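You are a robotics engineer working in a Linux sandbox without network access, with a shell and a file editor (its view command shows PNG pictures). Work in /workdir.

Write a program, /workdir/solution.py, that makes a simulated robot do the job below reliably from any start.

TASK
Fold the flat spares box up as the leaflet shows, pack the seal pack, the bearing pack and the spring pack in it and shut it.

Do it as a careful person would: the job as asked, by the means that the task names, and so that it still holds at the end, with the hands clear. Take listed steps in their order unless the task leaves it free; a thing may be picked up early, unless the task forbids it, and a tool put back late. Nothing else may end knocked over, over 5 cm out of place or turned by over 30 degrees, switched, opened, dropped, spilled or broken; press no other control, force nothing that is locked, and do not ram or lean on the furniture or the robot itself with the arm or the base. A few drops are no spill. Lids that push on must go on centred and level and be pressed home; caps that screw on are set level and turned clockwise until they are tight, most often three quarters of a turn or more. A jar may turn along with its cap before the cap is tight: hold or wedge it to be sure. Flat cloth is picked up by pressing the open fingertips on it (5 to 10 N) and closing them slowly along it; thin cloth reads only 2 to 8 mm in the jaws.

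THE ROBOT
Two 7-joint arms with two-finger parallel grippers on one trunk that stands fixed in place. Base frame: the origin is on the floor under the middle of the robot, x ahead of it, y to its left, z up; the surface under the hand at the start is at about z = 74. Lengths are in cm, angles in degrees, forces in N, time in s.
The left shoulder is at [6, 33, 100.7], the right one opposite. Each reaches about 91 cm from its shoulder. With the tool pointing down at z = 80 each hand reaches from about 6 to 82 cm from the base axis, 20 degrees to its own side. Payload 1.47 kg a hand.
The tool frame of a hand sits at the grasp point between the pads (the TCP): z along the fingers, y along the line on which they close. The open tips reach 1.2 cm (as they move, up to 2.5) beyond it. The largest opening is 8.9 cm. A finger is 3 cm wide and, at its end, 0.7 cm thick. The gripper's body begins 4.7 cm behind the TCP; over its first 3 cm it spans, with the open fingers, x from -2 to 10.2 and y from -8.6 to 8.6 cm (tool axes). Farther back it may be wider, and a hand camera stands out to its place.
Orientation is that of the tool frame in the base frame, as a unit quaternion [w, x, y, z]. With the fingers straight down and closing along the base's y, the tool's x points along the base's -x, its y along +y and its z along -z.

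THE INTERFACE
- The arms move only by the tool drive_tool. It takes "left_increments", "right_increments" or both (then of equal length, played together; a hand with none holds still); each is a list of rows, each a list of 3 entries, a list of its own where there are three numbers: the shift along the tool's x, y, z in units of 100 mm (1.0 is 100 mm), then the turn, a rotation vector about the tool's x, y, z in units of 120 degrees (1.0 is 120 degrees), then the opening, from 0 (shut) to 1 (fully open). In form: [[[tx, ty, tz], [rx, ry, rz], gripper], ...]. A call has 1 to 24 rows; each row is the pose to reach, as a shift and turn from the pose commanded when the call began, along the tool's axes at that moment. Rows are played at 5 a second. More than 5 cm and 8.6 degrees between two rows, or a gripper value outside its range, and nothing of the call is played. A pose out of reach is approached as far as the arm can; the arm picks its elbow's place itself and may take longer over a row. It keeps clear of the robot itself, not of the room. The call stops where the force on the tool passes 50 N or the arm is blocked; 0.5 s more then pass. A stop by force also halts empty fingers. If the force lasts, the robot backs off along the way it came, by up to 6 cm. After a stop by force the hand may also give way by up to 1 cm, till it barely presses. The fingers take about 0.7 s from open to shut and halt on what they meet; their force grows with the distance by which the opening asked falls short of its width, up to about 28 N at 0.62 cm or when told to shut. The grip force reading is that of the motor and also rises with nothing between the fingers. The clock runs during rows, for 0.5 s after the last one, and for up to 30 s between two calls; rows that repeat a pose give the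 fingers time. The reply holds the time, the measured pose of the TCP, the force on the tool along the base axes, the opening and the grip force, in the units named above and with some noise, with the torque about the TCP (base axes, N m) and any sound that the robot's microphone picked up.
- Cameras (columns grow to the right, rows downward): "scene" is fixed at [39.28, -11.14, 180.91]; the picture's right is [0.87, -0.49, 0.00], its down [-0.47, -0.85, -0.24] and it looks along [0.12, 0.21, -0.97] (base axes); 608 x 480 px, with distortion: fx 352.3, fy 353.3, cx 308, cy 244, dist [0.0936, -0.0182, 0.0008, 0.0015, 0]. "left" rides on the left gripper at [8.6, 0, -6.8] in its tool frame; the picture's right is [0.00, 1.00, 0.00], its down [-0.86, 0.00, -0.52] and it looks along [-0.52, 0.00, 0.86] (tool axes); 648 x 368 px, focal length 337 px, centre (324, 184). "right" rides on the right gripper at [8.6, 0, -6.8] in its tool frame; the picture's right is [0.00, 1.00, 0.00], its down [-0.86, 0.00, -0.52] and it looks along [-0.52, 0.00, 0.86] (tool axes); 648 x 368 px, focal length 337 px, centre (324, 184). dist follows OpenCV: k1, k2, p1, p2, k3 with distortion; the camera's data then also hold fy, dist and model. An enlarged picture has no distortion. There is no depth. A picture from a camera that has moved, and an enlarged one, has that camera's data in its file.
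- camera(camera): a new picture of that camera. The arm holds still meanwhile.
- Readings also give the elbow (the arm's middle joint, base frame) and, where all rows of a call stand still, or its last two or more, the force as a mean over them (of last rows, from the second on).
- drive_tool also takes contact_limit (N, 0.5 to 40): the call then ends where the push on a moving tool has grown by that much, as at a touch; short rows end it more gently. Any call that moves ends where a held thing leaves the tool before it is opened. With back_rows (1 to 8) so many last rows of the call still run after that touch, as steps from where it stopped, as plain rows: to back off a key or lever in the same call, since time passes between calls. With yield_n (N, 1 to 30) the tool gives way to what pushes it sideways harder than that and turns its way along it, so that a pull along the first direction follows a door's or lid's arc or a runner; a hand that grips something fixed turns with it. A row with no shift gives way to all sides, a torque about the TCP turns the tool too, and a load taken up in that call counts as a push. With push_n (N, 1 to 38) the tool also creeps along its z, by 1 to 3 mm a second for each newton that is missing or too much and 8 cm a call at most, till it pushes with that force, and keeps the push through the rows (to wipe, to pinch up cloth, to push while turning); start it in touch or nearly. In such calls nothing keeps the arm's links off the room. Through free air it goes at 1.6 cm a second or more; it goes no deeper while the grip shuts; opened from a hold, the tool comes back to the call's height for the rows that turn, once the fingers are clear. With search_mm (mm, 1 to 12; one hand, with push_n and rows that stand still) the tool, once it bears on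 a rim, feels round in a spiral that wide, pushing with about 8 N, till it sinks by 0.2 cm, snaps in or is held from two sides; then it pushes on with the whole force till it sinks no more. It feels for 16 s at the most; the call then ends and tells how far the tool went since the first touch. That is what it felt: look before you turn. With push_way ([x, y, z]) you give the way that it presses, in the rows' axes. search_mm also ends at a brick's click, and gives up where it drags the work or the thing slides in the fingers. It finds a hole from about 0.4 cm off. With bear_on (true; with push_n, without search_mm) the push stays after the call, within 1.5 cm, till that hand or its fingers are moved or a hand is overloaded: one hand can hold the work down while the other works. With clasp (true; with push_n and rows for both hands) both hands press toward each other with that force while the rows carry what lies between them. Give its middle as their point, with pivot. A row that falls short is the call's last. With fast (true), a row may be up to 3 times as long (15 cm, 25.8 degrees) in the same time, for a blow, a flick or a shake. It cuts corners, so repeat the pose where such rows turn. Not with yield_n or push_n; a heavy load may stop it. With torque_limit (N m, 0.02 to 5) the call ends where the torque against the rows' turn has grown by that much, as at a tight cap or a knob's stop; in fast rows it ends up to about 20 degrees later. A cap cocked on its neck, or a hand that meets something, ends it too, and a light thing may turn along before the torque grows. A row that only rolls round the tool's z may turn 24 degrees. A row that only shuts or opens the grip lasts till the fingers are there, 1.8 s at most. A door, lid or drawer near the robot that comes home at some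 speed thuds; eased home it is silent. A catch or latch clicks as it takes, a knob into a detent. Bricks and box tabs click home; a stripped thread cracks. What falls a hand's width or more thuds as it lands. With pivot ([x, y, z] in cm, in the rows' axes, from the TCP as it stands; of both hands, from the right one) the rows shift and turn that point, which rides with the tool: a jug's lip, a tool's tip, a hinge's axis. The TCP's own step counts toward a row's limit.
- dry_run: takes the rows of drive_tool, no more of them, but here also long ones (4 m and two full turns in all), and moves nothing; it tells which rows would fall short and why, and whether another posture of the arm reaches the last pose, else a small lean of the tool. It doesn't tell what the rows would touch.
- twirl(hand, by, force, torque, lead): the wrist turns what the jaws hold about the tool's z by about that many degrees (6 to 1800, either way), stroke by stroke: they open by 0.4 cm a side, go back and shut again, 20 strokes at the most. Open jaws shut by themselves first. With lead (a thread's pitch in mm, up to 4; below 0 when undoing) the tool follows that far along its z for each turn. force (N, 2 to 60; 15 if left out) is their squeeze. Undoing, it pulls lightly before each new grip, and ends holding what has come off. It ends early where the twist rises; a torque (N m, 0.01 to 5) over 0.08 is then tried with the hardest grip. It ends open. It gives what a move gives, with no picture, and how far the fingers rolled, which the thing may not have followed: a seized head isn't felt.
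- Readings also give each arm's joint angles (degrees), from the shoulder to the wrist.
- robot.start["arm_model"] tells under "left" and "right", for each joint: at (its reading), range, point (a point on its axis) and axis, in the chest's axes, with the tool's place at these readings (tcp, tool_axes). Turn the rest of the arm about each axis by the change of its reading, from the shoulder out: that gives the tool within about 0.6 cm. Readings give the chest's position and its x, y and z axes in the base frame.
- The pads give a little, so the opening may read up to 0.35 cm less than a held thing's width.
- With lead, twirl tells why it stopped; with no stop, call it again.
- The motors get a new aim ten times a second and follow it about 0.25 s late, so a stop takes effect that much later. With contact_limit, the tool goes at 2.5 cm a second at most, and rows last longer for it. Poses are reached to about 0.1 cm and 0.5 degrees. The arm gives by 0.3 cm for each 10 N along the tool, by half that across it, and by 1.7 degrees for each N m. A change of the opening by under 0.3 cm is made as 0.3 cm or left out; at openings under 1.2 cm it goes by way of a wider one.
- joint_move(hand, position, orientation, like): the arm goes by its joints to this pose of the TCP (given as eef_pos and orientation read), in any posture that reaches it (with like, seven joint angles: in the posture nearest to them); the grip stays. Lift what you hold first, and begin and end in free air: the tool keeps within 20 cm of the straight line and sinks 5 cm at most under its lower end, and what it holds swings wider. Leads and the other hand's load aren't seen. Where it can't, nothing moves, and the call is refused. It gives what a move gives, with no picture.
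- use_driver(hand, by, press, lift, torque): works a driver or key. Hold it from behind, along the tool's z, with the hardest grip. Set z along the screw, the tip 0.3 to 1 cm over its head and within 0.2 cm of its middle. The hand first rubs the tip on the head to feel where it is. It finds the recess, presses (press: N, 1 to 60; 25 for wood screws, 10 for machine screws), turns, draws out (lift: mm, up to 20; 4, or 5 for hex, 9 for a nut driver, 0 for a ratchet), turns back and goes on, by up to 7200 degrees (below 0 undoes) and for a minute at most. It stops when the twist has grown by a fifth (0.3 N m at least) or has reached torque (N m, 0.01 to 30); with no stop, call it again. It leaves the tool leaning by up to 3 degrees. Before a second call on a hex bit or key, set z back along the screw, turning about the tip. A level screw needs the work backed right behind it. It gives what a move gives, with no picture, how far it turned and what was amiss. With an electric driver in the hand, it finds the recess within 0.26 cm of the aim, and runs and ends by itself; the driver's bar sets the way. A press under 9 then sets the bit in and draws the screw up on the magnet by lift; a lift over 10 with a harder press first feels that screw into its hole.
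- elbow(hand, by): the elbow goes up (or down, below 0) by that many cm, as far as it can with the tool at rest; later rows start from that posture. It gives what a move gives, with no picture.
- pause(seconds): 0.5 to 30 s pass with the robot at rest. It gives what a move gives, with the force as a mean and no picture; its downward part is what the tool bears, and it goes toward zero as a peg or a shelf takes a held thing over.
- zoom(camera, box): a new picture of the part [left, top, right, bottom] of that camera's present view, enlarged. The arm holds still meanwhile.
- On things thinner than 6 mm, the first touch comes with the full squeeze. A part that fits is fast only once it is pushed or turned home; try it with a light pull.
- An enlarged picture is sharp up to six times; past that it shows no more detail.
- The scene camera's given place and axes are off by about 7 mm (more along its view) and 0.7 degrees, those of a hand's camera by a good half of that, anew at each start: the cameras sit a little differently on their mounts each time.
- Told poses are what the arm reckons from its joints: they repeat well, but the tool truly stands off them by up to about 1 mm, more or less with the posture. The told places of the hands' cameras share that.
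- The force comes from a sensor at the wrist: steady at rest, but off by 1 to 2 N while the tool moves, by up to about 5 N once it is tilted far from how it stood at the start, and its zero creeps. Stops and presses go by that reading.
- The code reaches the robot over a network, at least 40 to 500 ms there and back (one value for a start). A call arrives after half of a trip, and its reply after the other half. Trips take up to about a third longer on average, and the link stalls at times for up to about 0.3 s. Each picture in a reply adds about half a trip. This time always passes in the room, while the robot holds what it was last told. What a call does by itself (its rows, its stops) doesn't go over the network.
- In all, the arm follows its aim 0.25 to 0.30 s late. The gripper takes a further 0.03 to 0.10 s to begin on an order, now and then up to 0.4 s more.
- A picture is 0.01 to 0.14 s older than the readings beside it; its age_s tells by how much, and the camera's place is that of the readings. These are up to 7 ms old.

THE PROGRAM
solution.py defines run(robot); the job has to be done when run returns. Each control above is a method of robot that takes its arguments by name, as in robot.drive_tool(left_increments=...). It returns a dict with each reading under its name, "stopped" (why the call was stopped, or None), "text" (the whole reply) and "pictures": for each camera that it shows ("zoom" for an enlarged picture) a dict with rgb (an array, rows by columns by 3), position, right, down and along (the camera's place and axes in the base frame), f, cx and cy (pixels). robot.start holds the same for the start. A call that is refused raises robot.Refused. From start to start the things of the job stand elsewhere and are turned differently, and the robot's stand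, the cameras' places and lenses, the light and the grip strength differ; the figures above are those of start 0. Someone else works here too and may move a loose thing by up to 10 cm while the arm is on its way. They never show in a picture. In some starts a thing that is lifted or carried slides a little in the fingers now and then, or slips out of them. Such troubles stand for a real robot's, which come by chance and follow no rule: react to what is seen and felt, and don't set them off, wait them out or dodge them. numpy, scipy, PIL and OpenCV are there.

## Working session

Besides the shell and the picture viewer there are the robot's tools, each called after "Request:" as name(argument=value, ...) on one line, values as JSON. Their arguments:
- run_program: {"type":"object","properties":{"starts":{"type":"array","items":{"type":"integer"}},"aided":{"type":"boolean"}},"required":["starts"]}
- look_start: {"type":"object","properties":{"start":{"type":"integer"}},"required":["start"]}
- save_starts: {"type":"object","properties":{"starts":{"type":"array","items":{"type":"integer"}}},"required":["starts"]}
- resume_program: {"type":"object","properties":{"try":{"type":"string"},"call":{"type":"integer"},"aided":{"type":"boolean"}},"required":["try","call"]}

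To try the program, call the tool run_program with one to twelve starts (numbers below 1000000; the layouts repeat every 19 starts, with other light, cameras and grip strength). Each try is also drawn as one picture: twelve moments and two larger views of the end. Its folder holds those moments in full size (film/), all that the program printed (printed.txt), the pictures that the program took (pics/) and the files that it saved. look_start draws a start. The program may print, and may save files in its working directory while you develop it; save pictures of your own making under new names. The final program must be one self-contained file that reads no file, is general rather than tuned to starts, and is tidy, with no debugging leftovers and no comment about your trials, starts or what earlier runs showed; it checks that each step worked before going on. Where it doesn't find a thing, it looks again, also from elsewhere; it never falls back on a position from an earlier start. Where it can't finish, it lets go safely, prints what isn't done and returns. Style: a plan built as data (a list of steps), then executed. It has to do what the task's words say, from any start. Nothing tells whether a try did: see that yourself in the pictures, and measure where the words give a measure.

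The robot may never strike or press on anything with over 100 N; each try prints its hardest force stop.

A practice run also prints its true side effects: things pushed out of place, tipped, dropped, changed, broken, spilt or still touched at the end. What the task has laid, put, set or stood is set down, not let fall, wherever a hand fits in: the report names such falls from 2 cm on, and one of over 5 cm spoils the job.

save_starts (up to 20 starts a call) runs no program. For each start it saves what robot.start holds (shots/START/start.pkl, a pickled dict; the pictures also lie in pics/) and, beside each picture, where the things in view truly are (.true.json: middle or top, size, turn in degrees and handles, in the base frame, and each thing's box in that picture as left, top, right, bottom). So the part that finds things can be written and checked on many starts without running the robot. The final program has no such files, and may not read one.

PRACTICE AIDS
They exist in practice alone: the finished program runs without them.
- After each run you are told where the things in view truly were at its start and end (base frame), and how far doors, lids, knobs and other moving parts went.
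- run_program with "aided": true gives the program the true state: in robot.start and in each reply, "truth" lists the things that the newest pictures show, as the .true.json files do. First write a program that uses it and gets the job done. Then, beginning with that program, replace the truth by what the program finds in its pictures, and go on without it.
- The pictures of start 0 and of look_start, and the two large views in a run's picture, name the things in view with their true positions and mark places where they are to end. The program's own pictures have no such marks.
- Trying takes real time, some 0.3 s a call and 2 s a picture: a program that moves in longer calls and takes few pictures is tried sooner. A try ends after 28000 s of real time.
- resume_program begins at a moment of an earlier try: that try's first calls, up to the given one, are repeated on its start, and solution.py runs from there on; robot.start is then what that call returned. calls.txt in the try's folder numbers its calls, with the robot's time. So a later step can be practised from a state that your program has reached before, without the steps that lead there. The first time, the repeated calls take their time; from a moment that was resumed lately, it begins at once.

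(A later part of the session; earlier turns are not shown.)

```bash
cd /workdir/src; cat d_job.py
```

```text
# ---------------------------------------------------------------- the job

MIDDLE = np.array([0, 4.0, 0])
MAP_X, MAP_Y = np.indices(MAP_SHAPE) * MAP_CELL + MAP_CORNER[:, None, None]


def footprint(slabs):
    """The cells of the map that lie under convex blocks."""
    mask = np.zeros(MAP_SHAPE, np.uint8)
    for slab in slabs:
        cells = (slab[:, :2] - MAP_CORNER)[:, ::-1] / MAP_CELL
        cv2.fillConvexPoly(mask, cv2.convexHull(np.int32(cells * 8)), 1, shift=3)
    return mask > 0


def room(free):
    """For each cell of the map, how far it is from the nearest cell that is not free."""
    return ndimage.distance_transform_edt(free) * MAP_CELL


def cell(point):
    return tuple(np.clip(np.round((point[:2] - MAP_CORNER) / MAP_CELL), 0, np.array(MAP_SHAPE) - 1).astype(int))


def lid_axes(wall, lid):
    """The lid's crease in the box frame, the way along the lid and the way into it, for these crease angles."""
    a = wall + lid
    return (np.array([0, 6.4 + 4.8 * cosd(wall), CARD / 2 + 4.8 * sind(wall)]),
            np.array([0, cosd(a), sind(a)]), np.array([0, -sind(a), cosd(a)]))


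class Job:
    """What is known of the table, the box and the packs, and the moves that work on them."""

    def __init__(self, robot):
        self.rig = Rig(robot)
        self.eyes = Eyes(self.rig, TABLE)
        self.box, self.angles, self.loose = None, dict.fromkeys(BOX.hinges, 0.0), {}
        self.packs, self.bent = {}, {}
        self.sides = self.bare = self.station = None
        self.holder = None

    # ------------------------------------------------------------ looking

    @property
    def table(self):
        return Frame(0, 0, self.eyes.table, 0)

    @property
    def locked(self):
        return self.rig.heard.count('click') >= 2

    def box_slabs(self, frame=None):
        return BOX.slabs(BOX.placed(frame or self.box, self.angles))

    def pack_slabs(self, name):
        return PACK_SOLIDS[name].slabs(PACK_SOLIDS[name].placed(self.packs[name], {}))

    def on_table(self, margin=0.0):
        near, right, left = self.sides
        return (MAP_X > near + margin) & (MAP_Y > right + margin) & (MAP_Y < left - margin)

    def overview(self, ahead=56):
        """Pictures of the whole table from high up on both sides."""
        self.let_go()
        views = []
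        for y, outward in ((34, 0), (42, 22)):
            self.rig.go({h: [self.table.tip([ahead, s * y, 34], s * EY, lean(outward, s * EY), MAX_GAP)]
                         for h, s in SIDE.items()}, settle=1)
            views += [self.eyes.view(h) for h in HANDS]
        return views

    def fit_box(self, views, frame, folded=()):
        """Fit the box near a frame; the creases in `folded` may stand at any angle."""
        angles = dict(self.angles)
        for name in folded:
            parent = BOX.panels[name].parent
            if parent in folded and 'ear' not in name:
                choices = [{parent: a, name: b} for a, b in itertools.product(range(0, 105, 8), range(0, 105, 12))]
            else:
                choices = [{name: a} for a in range(-20 if 'ear' in name else 0, 125, 5)]
            angles.update(max([{name: angles[name]}] + choices, key=lambda choice: (
                self.eyes.overlap(views, BOX, 'card', frame, {**angles, **choice})
                - 3 * sum(abs({**angles, **choice}[n] - self.angles[n]) for n in folded))))
        upright = [name for name in self.loose if 'ear' in name or 'side' in name and angles[name] > 55
                   or 'wing' in name and self.angles[name] > 70]
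        fit = self.eyes.fit(views, BOX, 'card', frame, angles, {n: s for n, s in self.loose.items() if n not in upright})
        for name in upright:
            angle = self.eyes.cut_edge(views, fit.frame, fit.angles, name)
            if angle is not None:
                fit.angles[name] = angle
        return fit

    def find_box(self, views, folded=()):
        """Take the box's place and angles from these pictures, if they show it; it may have been moved."""
        fits = [self.fit_box(views, self.box, folded)] if self.box else []
        if not fits or fits[0].share < 0.55:
            guess = self.box or Frame(55, 0, self.eyes.table, 0)
            frame = self.eyes.search(views, BOX, 'card', guess, self.angles, guess.yaw + np.arange(0, 360, 6))
            fits.append(self.fit_box(views, frame, folded))
        fit = max(fits, key=lambda f: f.count)
        if fit.share < 0.45 or fit.count < 60:
            return False
        self.box, self.angles = fit.frame, fit.angles
        return True

    def look(self, **expected):
        """Find the box from where the hands are, else from above. Name the creases just folded with their angles."""
        expected = {name.replace('_', ' '): angle for name, angle in expected.items()}
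        self.angles.update(expected)
        self.loose.update(dict.fromkeys(expected, 6.0))
        if self.find_box([self.eyes.view(h) for h in HANDS], expected):
            return
        held = self.holder
        if not self.find_box(self.overview(), list(self.loose)):
            raise Trouble('the box is not to be seen')
        self.watch(*HANDS)
        if held:
            raise Trouble('the box had to be let go to be seen')

    def find_pack(self, name, views):
        """Take a pack's place from these pictures, if they show it."""
        solid, colour = PACK_SOLIDS[name], PACKS[name].colour
        frame = Frame(*self.packs.get(name, self.box).origin[:2], self.eyes.table, 0)
        for _ in range(2):
            guess = frame
            frame = self.eyes.search(views, solid, colour, guess, {}, range(0, 180, 15), self.on_table())
            if np.linalg.norm(frame.origin - guess.origin) < 2:
                break
        if footprint(self.box_slabs())[cell(frame.origin)]:
            frame.origin[2] += CARD
        fit = self.eyes.fit(views, solid, colour, frame, {}, {})
        if fit.share < 0.5 or fit.count < 15:
            return False
        self.packs[name] = fit.frame
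        return True

    def find_packs(self, names):
        """Look over the whole table for packs, again from elsewhere for those that are missed."""
        for ahead in (56, 44, 66):
            views = self.overview(ahead)
            names = [name for name in names if not self.find_pack(name, views)]
            if not names:
                return views
        raise Trouble(f'the {names[0]} is not to be seen')

    # ------------------------------------------------------------ small moves

    def raised(self, hand, height):
        """The hand's pose, lifted straight up till its fingertips are that high over the table."""
        return self.rig.cmd[hand].moved(EZ * max(0, self.eyes.table + height - self.rig.tip(hand)[2]))

    def watch(self, *hands):
        """Lift these hands to where their cameras see the whole box."""
        x, y, _ = self.box.point([0, 5, 0])
        height = 29 if self.angles['back wall'] > 15 else 22
        self.rig.go({h: [self.raised(h, 9), self.table.tip([x, y + SIDE[h] * 14, height], SIDE[h] * EY)]
                     for h in hands}, settle=1, slack=8)

    def release(self):
        """Take the hand that pins the box off it."""
        if self.holder:
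            hand, self.holder = self.holder[0], None
            self.rig.sync(hand)
            self.rig.move(hand, self.raised(hand, 9))
            self.rig.sync(hand)
            self.watch(hand)

    def let_go(self):
        """Open the fingers a little and draw both hands back along them and up, clear of everything."""
        self.holder = None
        for hand in sorted(HANDS, key=lambda h: -self.rig.tip(h)[2]):
            self.rig.sync(hand)
            pose = self.rig.cmd[hand]
            if self.rig.tip(hand)[2] > self.eyes.table + 20:
                continue
            if self.rig.gap(hand) > 0.15:
                pose = pose.opened(min(self.rig.gap(hand) + 1.2, MAX_GAP))
            try:
                self.rig.move(hand, pose, settle=2, slack=8)
                self.rig.move(hand, pose.moved(EZ * 4 - pose.R[:, 2] * 3), step=2, slack=8)
                self.rig.move(hand, self.raised(hand, 22), slack=8)
            except Trouble as trouble:
                print(f'the {hand} hand did not come free: {trouble}')
            self.rig.sync(hand)

    def land(self, hand, pose):
        """Press a fingertip lightly on the table near a pose; gives how far over that pose it rests."""
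        self.rig.move(hand, pose.moved(EZ * 0.8), settle=3)
        self.rig.tare(hand)
        self.rig.move(hand, pose.moved(EZ * 0.2), contact_limit=8)
        self.rig.press(hand, [self.rig.cmd[hand]] * 5, 6, way=-EZ)
        rise = self.rig.cmd[hand].p[2] - pose.p[2]
        if self.rig.force(hand)[2] < 2:
            raise Trouble('the finger found no table under it')
        return rise

    def hold(self, hand, X, Y, bearing=0, tilt=15):
        """Pin the base of the box to the table with one shut hand."""
        self.bring_back()
        if self.holder == (hand, X, Y):
            return
        self.release()
        out = np.array([SIDE[hand] * cosd(bearing), sind(bearing), 0])

        def tip(height):
            return self.box.tip([X, Y, height], out, lean(tilt, -out), at=(1.5, 0, 0))

        self.rig.move(hand, tip(12), tip(6.5), settle=2)
        self.rig.tare(hand)
        self.rig.move(hand, tip(0.7), contact_limit=6)
        inward = self.rig.arm[hand].points[1] - self.box.origin
        self.rig.press(hand, [self.rig.cmd[hand]] * 8, 26, way=lean(8, inward), bear_on=True)
        self.holder = hand, X, Y
        self.look()
        if np.linalg.norm(self.box.local(self.rig.tip(hand, (1.5, 0, 0))) - [X, Y, CARD]) > 1.5:
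            raise Trouble('the box was not where the hand came down')

    # ------------------------------------------------------------ packs

    def grasps(self, name):
        """The ways to take a pack by two opposite faces, best first, as hand and orientation in the pack's frame."""
        frame, pack = self.packs[name], PACKS[name]
        others = [slab for other in self.packs if other != name for slab in self.pack_slabs(other)]
        walls = [slab for slab in self.box_slabs() if np.ptp(slab[:, 2]) > 1 and slab[:, 2].min() < frame.origin[2] + 2]
        low = room(~footprint(others + walls))
        high = room(~footprint([slab for slab in self.box_slabs() if slab[:, 2].max() > self.eyes.table + 6]))
        options = []
        for (hand, arm), a in itertools.product(self.rig.arm.items(), range(0, 360, 90)):
            out = unit((frame.origin - arm.points[1]) * [1, 1, 0])
            x, y = heading(frame.yaw + a), heading(frame.yaw + a + 90)
            if x @ out < -0.3:
                continue
            span = pack.width if a % 180 else pack.length
            fingers = [frame.origin + y * s * (span / 2 + 1) + x * t for s in (1, -1) for t in (1, -1)]
            body = [frame.origin + part for part in (x * 6, x * 11, y * 7, -y * 7)]
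            cost = (8 * (span - pack.width) - 3 * x @ out + 60 * max(0, 0.9 - min(low[cell(p)] for p in fingers))
                    + 20 * max(0, 2.5 - min(high[cell(p)] for p in body)))
            for tilt, toward in ((0, out), (8, out), (15, x * (x @ out)), (28, x * (x @ out))):
                R = aim(lean(tilt, toward + 1e-6), x)
                spare = min(arm.spare_reach(Pose(frame.origin + EZ * z, R, 0)) for z in (3, 12))
                if spare > 0:
                    options.append((cost + tilt - min(spare, 25) / 2, hand, frame.R.T @ R))
        if not options:
            raise Trouble(f'the {name} is out of reach')
        return [option[1:] for option in sorted(options, key=lambda option: option[0])]

    @staticmethod
    def grip_pose(name, frame, hold, height, play):
        """The pose astride a pack in this frame, `height` over where it is gripped, the jaws wider by `play`."""
        R, pack = frame.R @ hold, PACKS[name]
        span = pack.width if abs(hold[0, 1]) > 0.7 else pack.length
        low = 1.5 * abs(R[2, 0]) + 3 * abs(R[2, 1])
        return Pose(frame.origin + EZ * (0.35 + low + height) - R[:, 2] * tip_reach(span), R, min(span + play, MAX_GAP))

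    def pick(self, name):
        """Shut a hand on a pack. Gives the hand and its orientation in the frame of the pack."""
        for _ in range(4):
            aimed, (hand, hold) = self.packs[name], self.grasps(name)[0]
            inside = footprint(self.box_slabs())[cell(aimed.origin)]
            play = 0.9 if inside else 2.6
            self.stand_aside(OTHER[hand])
            self.rig.move(hand, self.raised(hand, 22), *[self.grip_pose(name, aimed, hold, z, play) for z in (20, 8)],
                          settle=2)
            if not self.find_pack(name, [self.eyes.view(hand)]):
                self.find_packs([name])
                continue
            frame, period = self.packs[name], PACKS[name].period
            spin = (frame.yaw - aimed.yaw + period / 2) % period - period / 2
            if np.linalg.norm(frame.origin - aimed.origin) < 1.5 and abs(spin) < 15:
                break
        else:
            raise Trouble(f'the {name} does not stay in one place')
        frame = self.packs[name] = Frame(*frame.origin, aimed.yaw + spin)
        down, shut = (self.grip_pose(name, frame, hold, 0, p) for p in (play, -0.3))
        self.rig.move(hand, down.moved(EZ * (5.5 if inside else 2.5)), settle=1)
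        self.lower(hand, down, 0.6)
        self.rig.move(hand, self.rig.cmd[hand].opened(shut.gap), settle=3)
        if not -0.15 < self.rig.gap(hand) - shut.gap < 0.7 or not self.gripping(hand):
            raise Trouble(f'the fingers missed the {name}')
        return hand, hold

    def lower(self, hand, pose, short, **options):
        """Go down to a pose, or to a touch that comes no more than `short` above it."""
        try:
            self.rig.move(hand, pose, step=1, contact_limit=5, **options)
        except Trouble:
            if self.rig.cmd[hand].p[2] - pose.p[2] > short:
                raise

    def gripping(self, hand):
        return self.rig.last[hand + '_grasp_force'] > 3

    def stand_aside(self, hand):
        s = SIDE[hand]
        aside = self.table.tip([48, s * 36, 28], s * EY)
        if self.rig.cmd[hand].distance(aside)[0] > 15:
            self.rig.move(hand, self.raised(hand, 22), aside)

    def carry(self, name, hand, hold, route):
        """Carry a held pack along (frame, height) stops, set it down at the last frame and let go of it."""
        end = route[-1][0]
        self.rig.move(hand, *[self.grip_pose(name, frame, hold, height, -0.3) for frame, height in route], step=3,
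                      settle=1, carrying=True)
        if not self.gripping(hand):
            raise Trouble(f'the {name} slipped out')
        self.packs[name] = end
        self.lower(hand, self.grip_pose(name, end, hold, 0, -0.3), 1.5, carrying=True)
        above = self.grip_pose(name, end, hold, 8, 0.8)
        self.rig.move(hand, self.rig.cmd[hand].opened(above.gap), settle=2)
        self.rig.move(hand, above, settle=2)

    def height_over(self, name, start, end):
        """How high a pack has to be carried between two places to pass over all that lies between."""
        height = 1.0
        for slab in self.box_slabs() + [s for other in self.packs if other != name for s in self.pack_slabs(other)]:
            space = room(~footprint([slab]))
            if min(space[cell(start + (end - start) * t)] for t in np.linspace(0, 1, 30)) < 5:
                height = max(height, slab[:, 2].max() - self.eyes.table + 0.7)
        return height

    # ------------------------------------------------------------ making room

    def survey(self):
        """Find the box, the table's edges and the packs, and choose where to fold."""
        for hand, s in SIDE.items():
            self.rig.hop(hand, self.table.tip([52, s * 34, 34], s * EY, gap=MAX_GAP))
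        views = self.overview()
        if not self.find_box(views):
            views += self.overview(44) + self.overview(66)
            if not self.find_box(views):
                return False
        self.sides = self.eyes.table_sides(views, self.box_slabs())
        self.bare = self.eyes.bare_table(views, self.sides)
        missed = [name for name in PACKS if not self.find_pack(name, views)]
        if missed:
            self.find_packs(missed)
        covered = self.box_slabs() + [slab for name in PACKS for slab in self.pack_slabs(name)]
        self.bare |= (room(~footprint(covered)) < 2.5) & self.on_table()
        self.station = Frame(max(51.5, self.sides[0] + 7), -10, self.eyes.table, 90)
        return True

    def route(self):
        """The frames that the flat box is dragged through: over to the station, round, and into place."""
        if abs(wrap(self.station.yaw - self.box.yaw)) < 15:
            return [self.station]
        centre = self.station.point(MIDDLE)
        centre[0] = max(centre[0], self.sides[0] + 10)
        return [Frame(*(centre - turn(EZ, yaw) @ MIDDLE), yaw) for yaw in (self.box.yaw, 90)] + [self.station]

    def work_area(self):
        """The cells that the box sweeps on its route and that the fingers need around it."""
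        slabs, frames = [], [self.box] + self.route()
        for a, b in zip(frames, frames[1:]):
            for t in np.linspace(0, 1, 25):
                yaw = a.yaw + t * wrap(b.yaw - a.yaw)
                middle = a.point(MIDDLE) * (1 - t) + b.point(MIDDLE) * t
                slabs += self.box_slabs(Frame(*(middle - turn(EZ, yaw) @ MIDDLE), yaw))
        slabs.append(self.station.point([(x, y, 0) for x in (-19, 19) for y in (-12, 12)]))
        return footprint(slabs)

    def in_the_way(self, name, area):
        upright = abs(self.grasps(name)[0][1][2, 2]) > 0.999
        return room(~area)[footprint(self.pack_slabs(name))].min() < 1.5 or not upright

    def parking(self, name, hand, area):
        """The nearest free place and turn for a pack outside the work area."""
        start, pack = self.packs[name], PACKS[name]
        others = footprint([slab for other in self.packs if other != name for slab in self.pack_slabs(other)])
        radius = math.hypot(pack.width, pack.length) / 2
        space = np.minimum.reduce([room(~area) - 1.5, room(self.bare) - 0.5, room(~others) - 2]) - radius
        shoulder = self.rig.arm[hand].points[1]
        span = np.hypot(MAP_X - shoulder[0], MAP_Y - shoulder[1])
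        cost = np.hypot(MAP_X - start.origin[0], MAP_Y - start.origin[1]) + 25 * np.clip(1 - space, 0, None)
        cost[(span > 66) | (span < 30) | (space < -1.5)] = np.inf
        best = np.unravel_index(np.argmin(cost), MAP_SHAPE)
        if not np.isfinite(cost[best]):
            return None
        return Frame(MAP_X[best], MAP_Y[best], self.eyes.table, start.yaw)

    def clear_packs(self):
        """Set aside the packs that lie where the box is to be turned and folded, or too far off."""
        area = self.work_area()
        for name in sorted(PACKS, key=lambda n: -abs(self.packs[n].origin[1] - self.station.origin[1])):
            if self.in_the_way(name, area):
                hand, hold = self.pick(name)
                start, end = self.packs[name], self.parking(name, hand, area)
                if end is None:
                    raise Trouble(f'there is no room for the {name}')
                height = self.height_over(name, start.origin, end.origin)
                self.carry(name, hand, hold, [(start, height), (end, height)])
        self.find_box(self.find_packs(list(PACKS)))
        area = self.work_area()
        return not any(room(~area)[footprint(self.pack_slabs(name))].min() < 0.5 for name in PACKS)

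    def drag(self, goal):
        """One stroke toward a frame, with a fingertip of each hand pressed on the box."""
        middle = self.box.point(MIDDLE)
        shift = (goal.point(MIDDLE) - middle) * 1.05
        spin = float(np.clip(wrap(goal.yaw - self.box.yaw) * 1.35, -50, 50))
        flat = footprint([slab for slab in self.box_slabs() if np.ptp(slab[:, 2]) < 1])
        raised = footprint([slab for slab in self.box_slabs() if np.ptp(slab[:, 2]) >= 1])
        inland = (room(ndimage.binary_closing(flat)) > 1.8) & (room(~raised) > 2.8)
        arms = {}
        for hand, s in SIDE.items():
            way = heading(90 * s - spin / 2)
            spots = [way * r - self.box.R[:, 1] * back for back in (4, 2, 0) for r in np.arange(5, 17, 0.5)]
            spots = [spot for spot in spots if inland[cell(middle + spot)]]
            if not spots:
                raise Trouble('the box offers no place to drag it by')
            arms[hand] = spots[-1]

        def tip(hand, t, height):
            point = middle + shift * t + turn(EZ, spin * t) @ arms[hand]
            return self.table.tip([*point[:2], height], heading(60 * SIDE[hand] + spin * (t - 0.5)))

        self.rig.go({h: [tip(h, 0, 10), tip(h, 0, 2.5)] for h in HANDS}, settle=1)
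        self.rig.go({h: [tip(h, 0, 0.55)] for h in HANDS}, contact_limit=8)
        self.rig.go({h: [self.rig.cmd[h]] * 3 for h in HANDS}, push_n=4)
        heights = {h: self.rig.tip(h)[2] - self.eyes.table for h in HANDS}
        for hand in HANDS:
            self.rig.sync(hand)
        self.rig.go({h: [tip(h, t, heights[h]) for t in np.linspace(0, 1, 15)[1:]] for h in HANDS}, push_n=4)
        for hand in HANDS:
            self.rig.sync(hand)
        self.rig.go({h: [self.raised(h, 5)] for h in HANDS})
        for hand in HANDS:
            self.rig.sync(hand)
        yaw = self.box.yaw + spin / 1.35
        self.box = Frame(*(middle + shift / 1.05 - turn(EZ, yaw) @ MIDDLE), yaw)
        middle = self.box.point(MIDDLE)
        self.rig.go({h: [self.table.tip([middle[0], middle[1] + s * 16, 27], s * EY)] for h, s in SIDE.items()},
                    settle=1)
        self.look()

    def bring_box(self):
        """Drag the flat box to the station, its lid toward the robot."""
        def off(goal):
            return np.linalg.norm(goal.point(MIDDLE) - self.box.point(MIDDLE)), abs(wrap(goal.yaw - self.box.yaw))

        for _ in range(16):
            route = self.route()
            if len(route) == 1 and off(route[0])[0] < 0.9 and off(route[0])[1] < 2.5:
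                return True
            self.drag(route[0] if len(route) == 1 or off(route[0])[0] > 5 else route[1])
        return False

    def bring_back(self):
        """Bring the box back to its station if it has strayed."""
        shift = self.box.origin - self.station.origin
        if np.linalg.norm(shift) > 3 or shift[0] > 2 or abs(wrap(self.box.yaw - self.station.yaw)) > 8:
            self.release()
            if self.locked:
                self.take_tray()
                self.leave_tray()
            elif not self.bring_box():
                raise Trouble('the box would not go back to its place')

    def calibrate(self):
        """Learn how the hand cameras sit on their mounts from pictures of the flat box from all round."""
        views, middle = [], self.box.point(MIDDLE)
        for bearing, height in ((45, 22), (135, 30), (90, 14), (90, 24)):
            self.rig.go({h: [self.table.tip(middle * [1, 1, 0] + heading(s * bearing) * [5, 15, 0] + EZ * height,
                                            heading(s * bearing))] for h, s in SIDE.items()}, settle=2)
            views += [self.eyes.view(h) for h in HANDS]
            if not self.find_box(views[-2:]):
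                return False
        for _ in range(2):
            fit = self.eyes.fit(views, BOX, 'card', self.box, {}, {}, calibrate=True)
            self.box = fit.frame
        if fit.share < 0.75:
            self.eyes.mount = {h: np.zeros(6) for h in HANDS}
        self.watch(*HANDS)
        return fit.share >= 0.75
```

```bash
cd /workdir/src; cat e_fold.py f_plan.py
```

```text
    # ------------------------------------------------------------ the tray

    def overbend(self, name, rest, first, most):
        """How far to bend a crease so that it springs back to `rest`: farther than last time if that fell short."""
        short = rest - self.angles[name]
        again = name in self.bent and 0 < short < 30
        self.bent[name] = min(self.bent[name] + 1.8 * short, most) if again else first
        return self.bent[name]

    def at_side(self, hand, out, up):
        """The pose with the inner corner of the shut fingertips that far outside a side's crease and that high."""
        return self.box.tip([SIDE[hand] * (10.15 + out), 0, up], SIDE[hand] * EX, at=(-1.5, 0, 0))

    def round_side(self, hand, a, radius, off=0.15):
        return self.at_side(hand, radius * cosd(a) + off * sind(a), radius * sind(a) - off * cosd(a))

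    def lift_side(self, hand):
        """Catch a flat side by its edge and lift it, so that a finger fits under it."""
        name = f'{hand} side'
        self.hold(OTHER[hand], -3 * SIDE[hand], 0)
        self.rig.move(hand, self.at_side(hand, 5.8, 9))
        floor = self.land(hand, self.at_side(hand, 5.8, 0)) - 0.08
        self.rig.move(hand, self.at_side(hand, 5.4, floor))
        for _ in range(2):
            pinned = self.rig.tip(OTHER[hand])
            self.rig.move(hand, self.at_side(hand, 3.6, floor), step=0.5, settle=3)
            given = (self.rig.tip(OTHER[hand]) - pinned) * [1, 1, 0]
            self.box = Frame(*(self.box.origin + given), self.box.yaw)
        lift = (0, 2, 4, 6, 8, 11, 15, 20, 25, 32, 39, 46, 53, 62)
        self.rig.move(hand, *[self.at_side(hand, 3.6 * cosd(a), floor + 4.25 * sind(a)) for a in lift], settle=2)
        self.rig.move(hand, self.round_side(hand, 55, 5.1, 0), self.at_side(hand, 5.6, 4))
        self.watch(hand)
        self.look(**{name: 35})
        return self.angles[name] > 26

    def bend_side(self, hand):
        """Bend a side well past upright, so that it springs back to there."""
        name = f'{hand} side'
        self.hold(OTHER[hand], -3 * SIDE[hand], 0)
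        over = self.overbend(name, 88, 153, 162)
        self.rig.move(hand, self.at_side(hand, 5.8, 9), self.at_side(hand, 5.6, 0.6))
        self.rig.move(hand, self.at_side(hand, 1.2, 0.8), self.at_side(hand, 0.3, 2.9),
                      *[self.round_side(hand, a, 3.6) for a in (100, 120, 138, over)], step=0.8)
        self.rig.wait(15)
        self.rig.move(hand, self.round_side(hand, 125, 3.6), self.round_side(hand, 100, 3.6),
                      self.at_side(hand, 1.5, 3.4), self.at_side(hand, 1.5, 7), step=1.2)
        self.watch(hand)
        self.look(**{name: 88, f'{hand} front ear': -15, f'{hand} back ear': -15})
        return self.angles[name] > 84

    def fold_ear(self, hand, end):
        """Sweep an ear round into the tray with a shut hand, never dragging its side inward."""
        s, t, name = SIDE[hand], {'front': -1, 'back': 1}[end], f'{hand} {end} ear'
        self.hold(OTHER[hand], -3 * s, 0)
        first, dwell, rest, least = {'front': (153, 0.5, 82, 72), 'back': (162, 12, 96, 89)}[end]
        over = self.overbend(name, rest, first, 172)

        def tip(inward, along, tilt=0.0, up=1.2):
            return self.box.tip([s * (10.15 - inward), t * (6.06 + along), up], s * EX, lean(tilt, -s * EX))

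        def bend(a, radius=3.8):
            return tip(radius * sind(a) + 1.3 - 0.14 * cosd(a), radius * cosd(a) + 0.9 + 0.14 * sind(a))

        self.rig.move(hand, tip(-6.5, 4.3, 10, 7), tip(-6.5, 4.3, 10, 5.5))
        self.rig.move(hand, tip(-6.5, 4.3, 10), tip(5.2, 4.3, 10), *[bend(a) for a in np.linspace(90, over, 7)],
                      step=1.2, settle=2, contact_limit=12)
        self.rig.wait(dwell)
        self.rig.move(hand, *[bend(a) for a in np.linspace(over, 90, 4)], tip(5.1, 2.8), tip(5.1, 2.8, up=6.5))
        self.watch(hand)
        self.look(**{name: rest})
        return self.angles[name] > least

    def square_side(self, hand):
        """Push a side upright again; the front wall needs its ends to bear on."""
        name = f'{hand} side'
        self.hold(OTHER[hand], -3 * SIDE[hand], 0)
        self.rig.move(hand, self.at_side(hand, 3, 7), self.at_side(hand, 3, 2.5))
        self.rig.move(hand, self.at_side(hand, 0.1, 2.5), step=1, settle=8)
        self.rig.move(hand, self.at_side(hand, 2, 2.5), self.at_side(hand, 2, 7))
        self.watch(hand)
        self.look(**{name: 87})
        return self.angles[name] > 83

    def raise_front(self):
        """Lift the front wall by the edge of the inner wall, rubbed upward with one pad, and push it upright.

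        One corner of the pad starts the edge off the table; then the pad is canted and swivelled, so that its
        other corner takes over from well below the edge.
        """
        rig, hand, gap = self.rig, 'right', 4
        self.hold('left', 2.5, 3.8, bearing=30, tilt=18)
        inward, corner = self.box.R[:, 1], (-1.5, -gap / 2, 0)

        def tip(out, up, cant=0.0, swivel=0.0):
            R = turn(EZ, swivel) @ turn(EX, 5) @ turn(EY, -cant)
            return self.box.tip([1.2, -6.43 - out, up], -R[:, 0], -R[:, 2], gap, at=corner)

        def edge(up):
            return np.interp(up, range(9), [9.95, 9.91, 9.75, 9.45, 9.03, 8.45, 7.72, 6.8, 5.6])

        def rub(*heights):
            _, Y, now = self.box.local(rig.tip(hand, corner))
            poses = [tip(edge(z) - edge(now) - Y - 6.43, z, np.interp(z, [1.2, 2], [0, 17]),
                         np.interp(z, [2, 2.4], [4, -3])) for z in heights]
            rig.press(hand, poses, 7, way=inward, settle=2)
            return rig.force(hand) @ inward < -1.5

        rig.move(hand, tip(6, 12), tip(10.7, 7, 0, 4), slack=2)
        floor = self.land(hand, tip(10.7, 0, 0, 4))
        rig.move(hand, tip(10.5, floor, 0, 4), tip(9.5, floor, 0, 4), step=0.4, settle=2)
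        for heights in ((0.1, 0.2, 0.4, 0.6, *np.linspace(0.8, 2.4, 9)), np.linspace(2.7, 5, 8), np.linspace(5.3, 8, 9)):
            if not rub(*heights):
                raise Trouble('the pad lost the edge')
        rig.move(hand, tip(4.2, 8, 17), tip(2.8, 7.4, 9), tip(1.5, 6.6), tip(0.1, 6.3), tip(-0.5, 6.3), step=0.6,
                 settle=6)
        rig.move(hand, tip(2, 7), tip(7, 7.5), tip(8.5, 11), step=1.5, slack=2)
        rig.sync(hand)
        self.watch(hand)
        self.loose['inner wall'] = 6.0
        self.look(front_wall=47, wall_top=2)
        return self.angles['front wall'] > 25

    def roll_front(self):
        """Roll the inner wall over the ears and pinch it against the front wall."""
        hand, X = 'right', -2.5
        self.hold('left', 2.5, 3.8, bearing=30, tilt=18)

        def tip(Y, z, gap=0.0, tilt=0.0):
            return self.box.tip([X, Y, z], -EX, lean(tilt, EY), gap, at=(0, gap / 2 + 0.28, 0))

        def roll(a, radius):
            top, crease = min(a, 90), np.interp(a, [46, 62, 105, 130], [-6.3, -6.6, -6.6, -6.35])
            return (crease + 0.64 * sind(top) + radius * sind(a) - 0.44 * cosd(a),
                    4.93 + 0.64 * cosd(top) + radius * cosd(a) + 0.14 * sind(a))

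        def straddle(a):
            Y, z = roll(a, 3.4)
            return tip(Y, z, Y - 0.28 - np.interp(a, [110, 130], [-8.3, -6.65]), np.interp(a, [94, 110], [-6, 0]))

        def jaws(gap, z, pull=0.0):
            return self.box.tip([X, -6.62 + gap / 2 - pull, z + 0.08 * pull], -EX, gap=gap)

        def swung(a):
            """The fingertip on the inner wall as it is bent now, with the front wall at this angle."""
            _, Y, z = turn(EX, 90 - a) @ (np.r_[0, roll(bent, 3.2)] + EY * 6.43)
            return tip(Y - 6.43, z)

        bent = min(self.angles['wall top'] + self.angles['inner wall'], 85)
        wall = min(self.angles['front wall'], 80)
        clear = swung(wall).moved(self.box.R @ [0, -2.6, bent / 50 - 0.4])
        self.rig.move(hand, tip(-12, 14), clear.moved(EZ * 4), clear, slack=2)
        self.rig.move(hand, *[swung(a) for a in np.linspace(wall, 88, 6)],
                      *[tip(*roll(a, 3.7)) for a in (15, 30, 40, 46, 54, 62, 70, 79, 88) if a > bent], step=1, settle=2)
        self.rig.move(hand, *[tip(*roll(88 + gap, 3.7 - gap * 0.05), gap, -gap * 1.2)
                              for gap in np.arange(1.3, 5.4, 0.4)], settle=2)
        self.rig.move(hand, *[straddle(a) for a in (94, 100, 107, 114, 121, 128, 130)], step=1, settle=1)
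        if self.rig.gap(hand) < 4:
            self.rig.move(hand, *[jaws(3.6, z) for z in (2.2, 1.7, 1.2, 0.8, 0.5)], settle=2)
        if self.rig.gap(hand) > 4:
            self.rig.move(hand, self.rig.cmd[hand].opened(6.5), settle=2)
            self.rig.move(hand, self.raised(hand, 12))
            self.watch(hand)
            self.look(front_wall=50, wall_top=55, inner_wall=15)
            return False
        self.rig.move(hand, *[jaws(gap, 0.6) for gap in (3.2, 2.8, 2.4, 2.0, 1.6)], jaws(1.4, 0.6).opened(0), settle=2)
        for pull in (0.5, 1.0, 1.5):
            if self.rig.gap(hand) > 1.1:
                self.rig.move(hand, jaws(1.4, 0.6, pull).opened(0), settle=3)
        self.rig.move(hand, jaws(0.9, 0.6).opened(0), settle=2)
        self.rig.move(hand, jaws(0.9, 0.6).opened(3), settle=2)
        self.rig.move(hand, jaws(0.9, 7).opened(3))
        self.angles.update({f'{h} {part}': 89.5 for h in HANDS for part in ('side', 'front ear')})
        self.loose = {}
        self.watch(hand)
        self.look(front_wall=89.5, wall_top=79, inner_wall=100)
        return self.angles['front wall'] > 80 and self.angles['wall top'] + self.angles['inner wall'] > 150

    def lock_tabs(self):
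        """Press on the top of the front wall till both its tabs have clicked into their slots."""
        self.release()
        for hand in ('right', 'left'):
            if not self.locked:
                self.press_tabs(hand)
        self.angles.update({'front wall': 89.5, 'wall top': 81, 'inner wall': 98})
        self.loose = {}
        self.look()
        return self.locked

    def press_tabs(self, hand):
        s = SIDE[hand]
        top = self.box.tip([4 * s, -6.1, 5.6], s * EX)
        self.rig.move(hand, top.moved(EZ * 3), top, settle=2)
        self.rig.tare(hand)
        for force in (10, 20):
            if not self.locked:
                self.rig.press(hand, [self.rig.cmd[hand]] * 6, force)
        self.rig.move(hand, self.raised(hand, 9))
        self.rig.sync(hand)
        self.watch(hand)

    # ------------------------------------------------------------ the lid

    def side_grip(self, frame, gap=0.0, lift=0.0):
        """The right hand's pose astride its side wall."""
        return Pose(frame.point([-10.15, -2.5, 4.26 + lift]), frame.R @ aim(-EZ, -EY), gap)

    def take_tray(self):
        """Take the tray by a side wall and slide it to where the lid is worked; the hand stays on."""
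        near = self.sides[0]
        goal = Frame(float(np.clip(53.5, near + 8, near + 24)), -6, self.eyes.table, 90)
        self.rig.move('right', self.side_grip(self.box, 3, 10), self.side_grip(self.box, 3, 4), settle=1)
        self.rig.move('right', self.side_grip(self.box, 3), contact_limit=6)
        self.rig.move('right', self.side_grip(self.box), settle=3)
        if self.rig.gap('right') < 0.08:
            raise Trouble('the fingers missed the side wall')
        self.rig.move('right', self.side_grip(self.box, 0, 0.2), self.side_grip(goal, 0, 0.2), self.side_grip(goal),
                      step=1.5, settle=2, carrying=True)
        self.box = self.station = goal
        self.watch('left')
        self.look()
        if np.linalg.norm(self.box.origin - goal.origin) > 1.5 or abs(wrap(self.box.yaw - 90)) > 5:
            raise Trouble('the tray slipped in the fingers')

    def leave_tray(self):
        pose = self.rig.cmd['right'].opened(2)
        self.rig.move('right', pose, settle=2)
        self.rig.move('right', pose.moved(EZ * 8))
        self.watch('right')

    def raise_back(self):
        """Get a finger under the end of the lid, where it overhangs the table, and push the back wall up."""
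        self.take_tray()

        def tip(wall, lid, along, tilt, off=0.0):
            crease, u, inward = lid_axes(wall, lid)
            z, face = lean(tilt, -EY), np.array([0, -cosd(tilt), sind(tilt)])
            point = crease + u * along - inward * 0.14 + (z * 2.5 - face * (1.1 + off) if along > 15 else -face * 0.55)
            return self.box.tip(point + EX * 4, EX, z)

        under = tip(0, 0, 15.7, 25, 1.5)
        self.rig.move('left', under.moved(EZ * 12), under)
        lifts = (0, 0), (2, 1.5), (4, 3), (7, 5), (11, 8), (16, 12), (22, 16), (28, 21), (34, 26), (40, 30)
        self.rig.move('left', *[tip(wall, lid, 15.7, 25) for wall, lid in lifts], step=1.5)
        self.rig.move('left', tip(50, 35, 12, 35), tip(62, 33, 8.5, 45), tip(72, 25, 5, 50), tip(82, 15, 1.5, 50),
                      tip(91, 10, -0.7, 50), tip(94, 10, -0.7, 50), step=1.2)
        self.rig.wait(15)
        self.rig.move('left', tip(80, 15, 1.5, 50), tip(66, 20, 6, 50), tip(54, 16, 12, 40), tip(50, 14, 17, 25, 2),
                      step=2)
        self.angles.update({'back wall': 44, 'lid': 18})
        self.rig.move('left', self.raised('left', 22))
        self.watch('left')
        self.leave_tray()
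        self.look(back_wall=44, lid=18)
        return self.angles['back wall'] > 30

    def lid_now(self):
        return lid_axes(self.angles['back wall'], self.angles['lid'])

    def beside_lid(self, hand):
        return self.box.tip([SIDE[hand] * 20, 12, 24], SIDE[hand] * EX)

    def wing_grip(self, hand, a, gap=0.0, back=0.0):
        """The pose astride a wing that stands at this angle."""
        crease, u, inward = self.lid_now()
        wing = SIDE[hand] * EX * cosd(a) + inward * sind(a)
        point = crease + SIDE[hand] * EX * 9.7 + u * 7.8 + wing * 2.3
        return self.box.tip(point, wing, -u * cosd(15) - wing * sind(15)).opened(gap).backed(back)

    def take_wings(self, *hands):
        """Shut these hands on the faces of their wings."""
        self.bring_back()
        now = {h: self.angles[f'{h} wing'] for h in hands}
        self.rig.go({h: [self.beside_lid(h), self.wing_grip(h, a, 5, 7), self.wing_grip(h, a, 5)]
                     for h, a in now.items()})
        self.rig.go({h: [self.wing_grip(h, a)] for h, a in now.items()}, settle=3)
        if min(map(self.rig.gap, hands)) < 0.08:
            raise Trouble('the fingers missed a wing')

    def leave_wings(self, *hands):
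        self.rig.go({h: [self.rig.cmd[h].opened(2)] for h in hands}, settle=2)
        self.rig.go({h: [self.rig.cmd[h].backed(10)] for h in hands})
        self.watch(*HANDS)

    def roll_wings(self):
        """Take both wings by their faces and roll them up."""
        self.take_wings(*HANDS)
        self.rig.go({h: [self.wing_grip(h, a) for a in np.linspace(self.angles[f'{h} wing'], 88, 12)[1:]]
                     for h in HANDS}, settle=8)
        self.rig.go({h: [self.wing_grip(h, a) for a in (80, 72, 64, 56, 48)] for h in HANDS})
        self.leave_wings(*HANDS)
        self.look(left_wing=46, right_wing=46)
        return all(self.angles[f'{h} wing'] > 33 for h in HANDS)

    def pinch_wing(self, hand):
        """Squeeze a wing nearly flat against the lid, so that it springs back to a right angle.

        The other hand holds the lid by the other wing meanwhile.
        """
        name, out = f'{hand} wing', SIDE[hand] * EX
        self.take_wings(OTHER[hand])
        crease, u, inward = self.lid_now()

        def pinch(a, clear=0.0, wide=0.0):
            z, x = -u * cosd(35) - out * sind(35), out * cosd(35) - u * sind(35)
            depth = 3 * sind(a) - 0.14 * cosd(a) + wide
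            gap = depth + 0.14 + clear
            point = crease + u * 8 + out * (9.7 + 3 * cosd(a) + 0.14 * sind(a)) + inward * (depth - gap / 2)
            return self.box.tip(point + x * 1.5, x, z, gap)

        over = self.overbend(name, 95, 159, 168)
        start = pinch(25, 1, 0.6).moved(self.box.R @ out)
        self.rig.move(hand, self.beside_lid(hand), start.backed(4), start)
        self.rig.move(hand, *[pinch(a, np.interp(a, [90, 110], [0.4, 0])) for a in (*range(45, 146, 10), over)],
                      settle=3)
        self.rig.wait(10)
        self.rig.move(hand, *[pinch(a, 0.6 * (a < 100)) for a in (140, 125, 110, 95, 80, 65)], start,
                      start.backed(6), self.beside_lid(hand))
        self.leave_wings(OTHER[hand])
        self.look(**{name: 95})
        return self.angles[name] > 88

    def fold_flap(self):
        """Take the lid's flap by its faces and bend it in."""
        self.bring_back()
        crease, u, inward = self.lid_now()

        def grip(a, gap=0.0, back=0.0):
            flap = u * cosd(a) + inward * sind(a)
            return self.box.tip(crease + u * 11.81 + flap * (1.1 + back) + EX * 3, EX, -flap).opened(gap)

        now = self.angles['flap']
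        self.stand_aside('right')
        self.rig.move('left', grip(now, 5, 7), grip(now, 5))
        self.rig.move('left', grip(now), settle=3)
        self.rig.move('left', *[grip(a) for a in np.linspace(now, 98, 13)[1:]], settle=2)
        self.rig.wait(10)
        self.rig.move('left', grip(85), grip(70), grip(58))
        self.rig.move('left', grip(58, 2), settle=2)
        self.rig.move('left', grip(58, 2, 6), self.box.tip([14, 2, 26], EX))
        self.watch(*HANDS)
        self.look(flap=55)
        return self.angles['flap'] > 42

    # ------------------------------------------------------------ packing and shutting

    def in_slot(self, name):
        frame, pack = self.packs[name], PACKS[name]
        off = np.abs(self.box.local(frame.origin)[:2] - pack.slot)
        return off[0] < 0.9 and off[1] < 1.2 and abs((frame.yaw - self.box.yaw + 45) % pack.period - 45) < 12

    def put_in(self, name):
        """Set a pack down in its place in the tray; a square one with the fingers before and behind it."""
        self.bring_back()
        hand, hold = self.pick(name)
        s, start, pack = SIDE[hand], self.packs[name], PACKS[name]
        yaw = self.box.yaw + max(range(0, 360, pack.period),
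                                 key=lambda a: turn(EZ, a) @ hold[:, 0] @ [2 * s, -1, 0])
        slot, near = Frame(*self.box.point([*pack.slot, CARD]), yaw), Frame(*self.box.point([s * 17, -1, 0]), yaw)
        if np.abs(self.box.local(start.origin)[:2]).max() < 17:
            route = [(start, 6.5), (slot, 6.2)]
        else:
            height = self.height_over(name, start.origin, near.origin)
            route = [(start, height), (near, height), (near, 6.5), (slot, 6.2)]
        self.carry(name, hand, hold, route)
        seen = self.find_pack(name, [self.eyes.view(hand)])
        self.rig.move(hand, self.raised(hand, 20))
        self.watch(*HANDS)
        self.look()
        return seen and self.in_slot(name)

    def lid_push(self, wall, lid, along, tilt, off=0.0):
        """The left hand's pose with its shut tip on the outside of the lid."""
        crease, u, inward = lid_axes(wall, lid)
        z, face = lean(tilt, -EY), np.array([0, -cosd(tilt), sind(tilt)])
        bulge = max(p @ inward for s in (1, -1) for p in (s * face * 0.55, s * face * 1.25 - z * 0.9))
        return self.box.tip(crease + u * along - inward * (0.14 + off + bulge) + EX * 0.5, EX, z)

    def flap_push(self, lid, flap, off=0.0):
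        """The right hand's pose with the edge of its shut tip on the outside of the flap."""
        crease, u, inward = lid_axes(90, lid)
        along, face = u * cosd(flap) + inward * sind(flap), u * sind(flap) - inward * cosd(flap)
        tilt = np.interp(flap + lid - 90, [10, 50], [0, 12])
        return self.box.tip(crease + u * 11.81 + along * 2.1 + face * (0.14 + off), -EY, lean(tilt, EY),
                            at=(-1.5, 0, 0))

    def shut_lid(self):
        """Swing the lid over, tuck its flap in behind the front wall and press it level."""
        self.bring_back()
        rig, box = self.rig, self.box
        wall, lid = self.angles['back wall'], self.angles['lid']

        def swing(t, off=0.0):
            return self.lid_push(wall + (90 - wall) * t, lid + (46 - lid) * t, 8, 45, off)

        def rim(up):
            return box.tip([-1, -6.5, 5.07 + up], -EY, lean(18, EY))

        def behind(off, up=0.0):
            return box.tip([0, 7.41 + off, 3.2 + up], EX, lean(20, -EY))

        rig.move('left', box.tip([20, 18, 24], EX))
        rig.move('right', box.tip([-6, -8, 16], -EY), rim(4), rim(0.3), settle=2)
        rig.tare('right')
        rig.press('right', [rig.cmd['right']] * 6, 8, way=-EZ, bear_on=True)
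        rig.move('left', swing(0, 3).moved(EZ * 8), swing(0, 2))
        rig.move('left', *[swing(t) for t in np.linspace(0, 1, 11)], step=1.5, settle=2)
        rig.sync('right')
        rig.move('right', rig.cmd['right'].moved(EZ), box.tip([-1, -9.5, 10], -EY, lean(6, EY)),
                 box.tip([-1, -9.5, 15], -EY))
        rig.sync('right')
        flap = self.angles['flap']
        rig.move('right', self.flap_push(46, flap, 2), self.flap_push(46, flap), self.flap_push(50, flap + 2),
                 self.flap_push(53, flap + 3), step=1, settle=2)
        rig.move('left', swing(1, 2), behind(2, 6), behind(1), behind(0), step=2, settle=2)
        tuck = (58, 65), (62, 75), (65, 88), (68, 98), (72, 102), (76, 102), (78, 103)
        rig.move('right', *[self.flap_push(*angles) for angles in tuck], step=0.6, settle=2)
        rig.move('left', behind(1), step=0.5)
        rig.move('left', behind(1, 7), self.lid_push(90, 77, 7.5, 30, 2.5), self.lid_push(90, 78, 7.5, 30), step=1.5,
                 settle=2)
        rig.move('right', self.flap_push(78, 103, 0.8).moved(EZ * 0.5), self.flap_push(78, 103, 1.5).moved(EZ * 8),
                 step=1)
        rig.move('left', self.lid_push(90, 92, 7.5, 30), step=0.3, settle=2)
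        rig.wait(15)
        rig.move('left', self.lid_push(90, 84, 7.5, 30), step=0.3)
        self.angles.update({'back wall': 88, 'lid': 92, 'flap': 88})
        self.watch(*HANDS)
        self.look(back_wall=88, lid=92)
        return self.angles['back wall'] + self.angles['lid'] > 174


# ---------------------------------------------------------------- the plan

TABLE = 74.0
Step = namedtuple('Step', 'name action arguments tries')
PLAN = [
    Step('find the box and the packs', Job.survey, (), 2),
    Step('set the packs aside', Job.clear_packs, (), 5),
    Step('turn the flat box lid toward the robot', Job.bring_box, (), 3),
    Step('check the cameras on the flat box', Job.calibrate, (), 3),
    Step('lift the right side', Job.lift_side, ('right',), 4),
    Step('fold the right side up', Job.bend_side, ('right',), 3),
    Step('lift the left side', Job.lift_side, ('left',), 4),
    Step('fold the left side up', Job.bend_side, ('left',), 3),
    Step('fold the left front ear in', Job.fold_ear, ('left', 'front'), 3),
    Step('fold the left back ear in', Job.fold_ear, ('left', 'back'), 3),
    Step('stand the left side upright', Job.square_side, ('left',), 3),
    Step('fold the right front ear in', Job.fold_ear, ('right', 'front'), 3),
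    Step('fold the right back ear in', Job.fold_ear, ('right', 'back'), 3),
    Step('stand the right side upright', Job.square_side, ('right',), 3),
    Step('fold the front wall up', Job.raise_front, (), 4),
    Step('roll the inner wall over the ears', Job.roll_front, (), 4),
    Step('press its tabs into the slots', Job.lock_tabs, (), 3),
    Step('fold the back wall and the lid up', Job.raise_back, (), 3),
    Step('fold the wings up', Job.roll_wings, (), 3),
    Step('fold the left wing in', Job.pinch_wing, ('left',), 3),
    Step('fold the right wing in', Job.pinch_wing, ('right',), 3),
    Step('fold the flap in', Job.fold_flap, (), 3),
    *[Step(f'pack the {name}', Job.put_in, (name,), 5) for name in PACKS],
    Step('shut the lid', Job.shut_lid, (), 4),
]


def attempt(job, step):
    """Try a step till it has worked, looking afresh after any trouble."""
    for _ in range(step.tries):
        try:
            if step.action(job, *step.arguments):
                return True
            print(f'{step.name}: it did not work')
        except Trouble as trouble:
            print(f'{step.name}: {trouble}')
            try:
                job.let_go()
                if job.box:
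                    job.watch(*HANDS)
                    for hand in HANDS:
                        job.rig.unwind(hand)
                    job.look()
            except Trouble as more:
                print(f'{step.name}: {more}')
    return False


def run(robot):
    job = Job(robot)
    for done, step in enumerate(PLAN):
        if not attempt(job, step):
            print('Not done: ' + '; '.join(left.name for left in PLAN[done:]))
            break
    else:
        print('The box is folded, packed and shut.')
    try:
        job.let_go()
    except Trouble as trouble:
        print(f'letting go: {trouble}')
```

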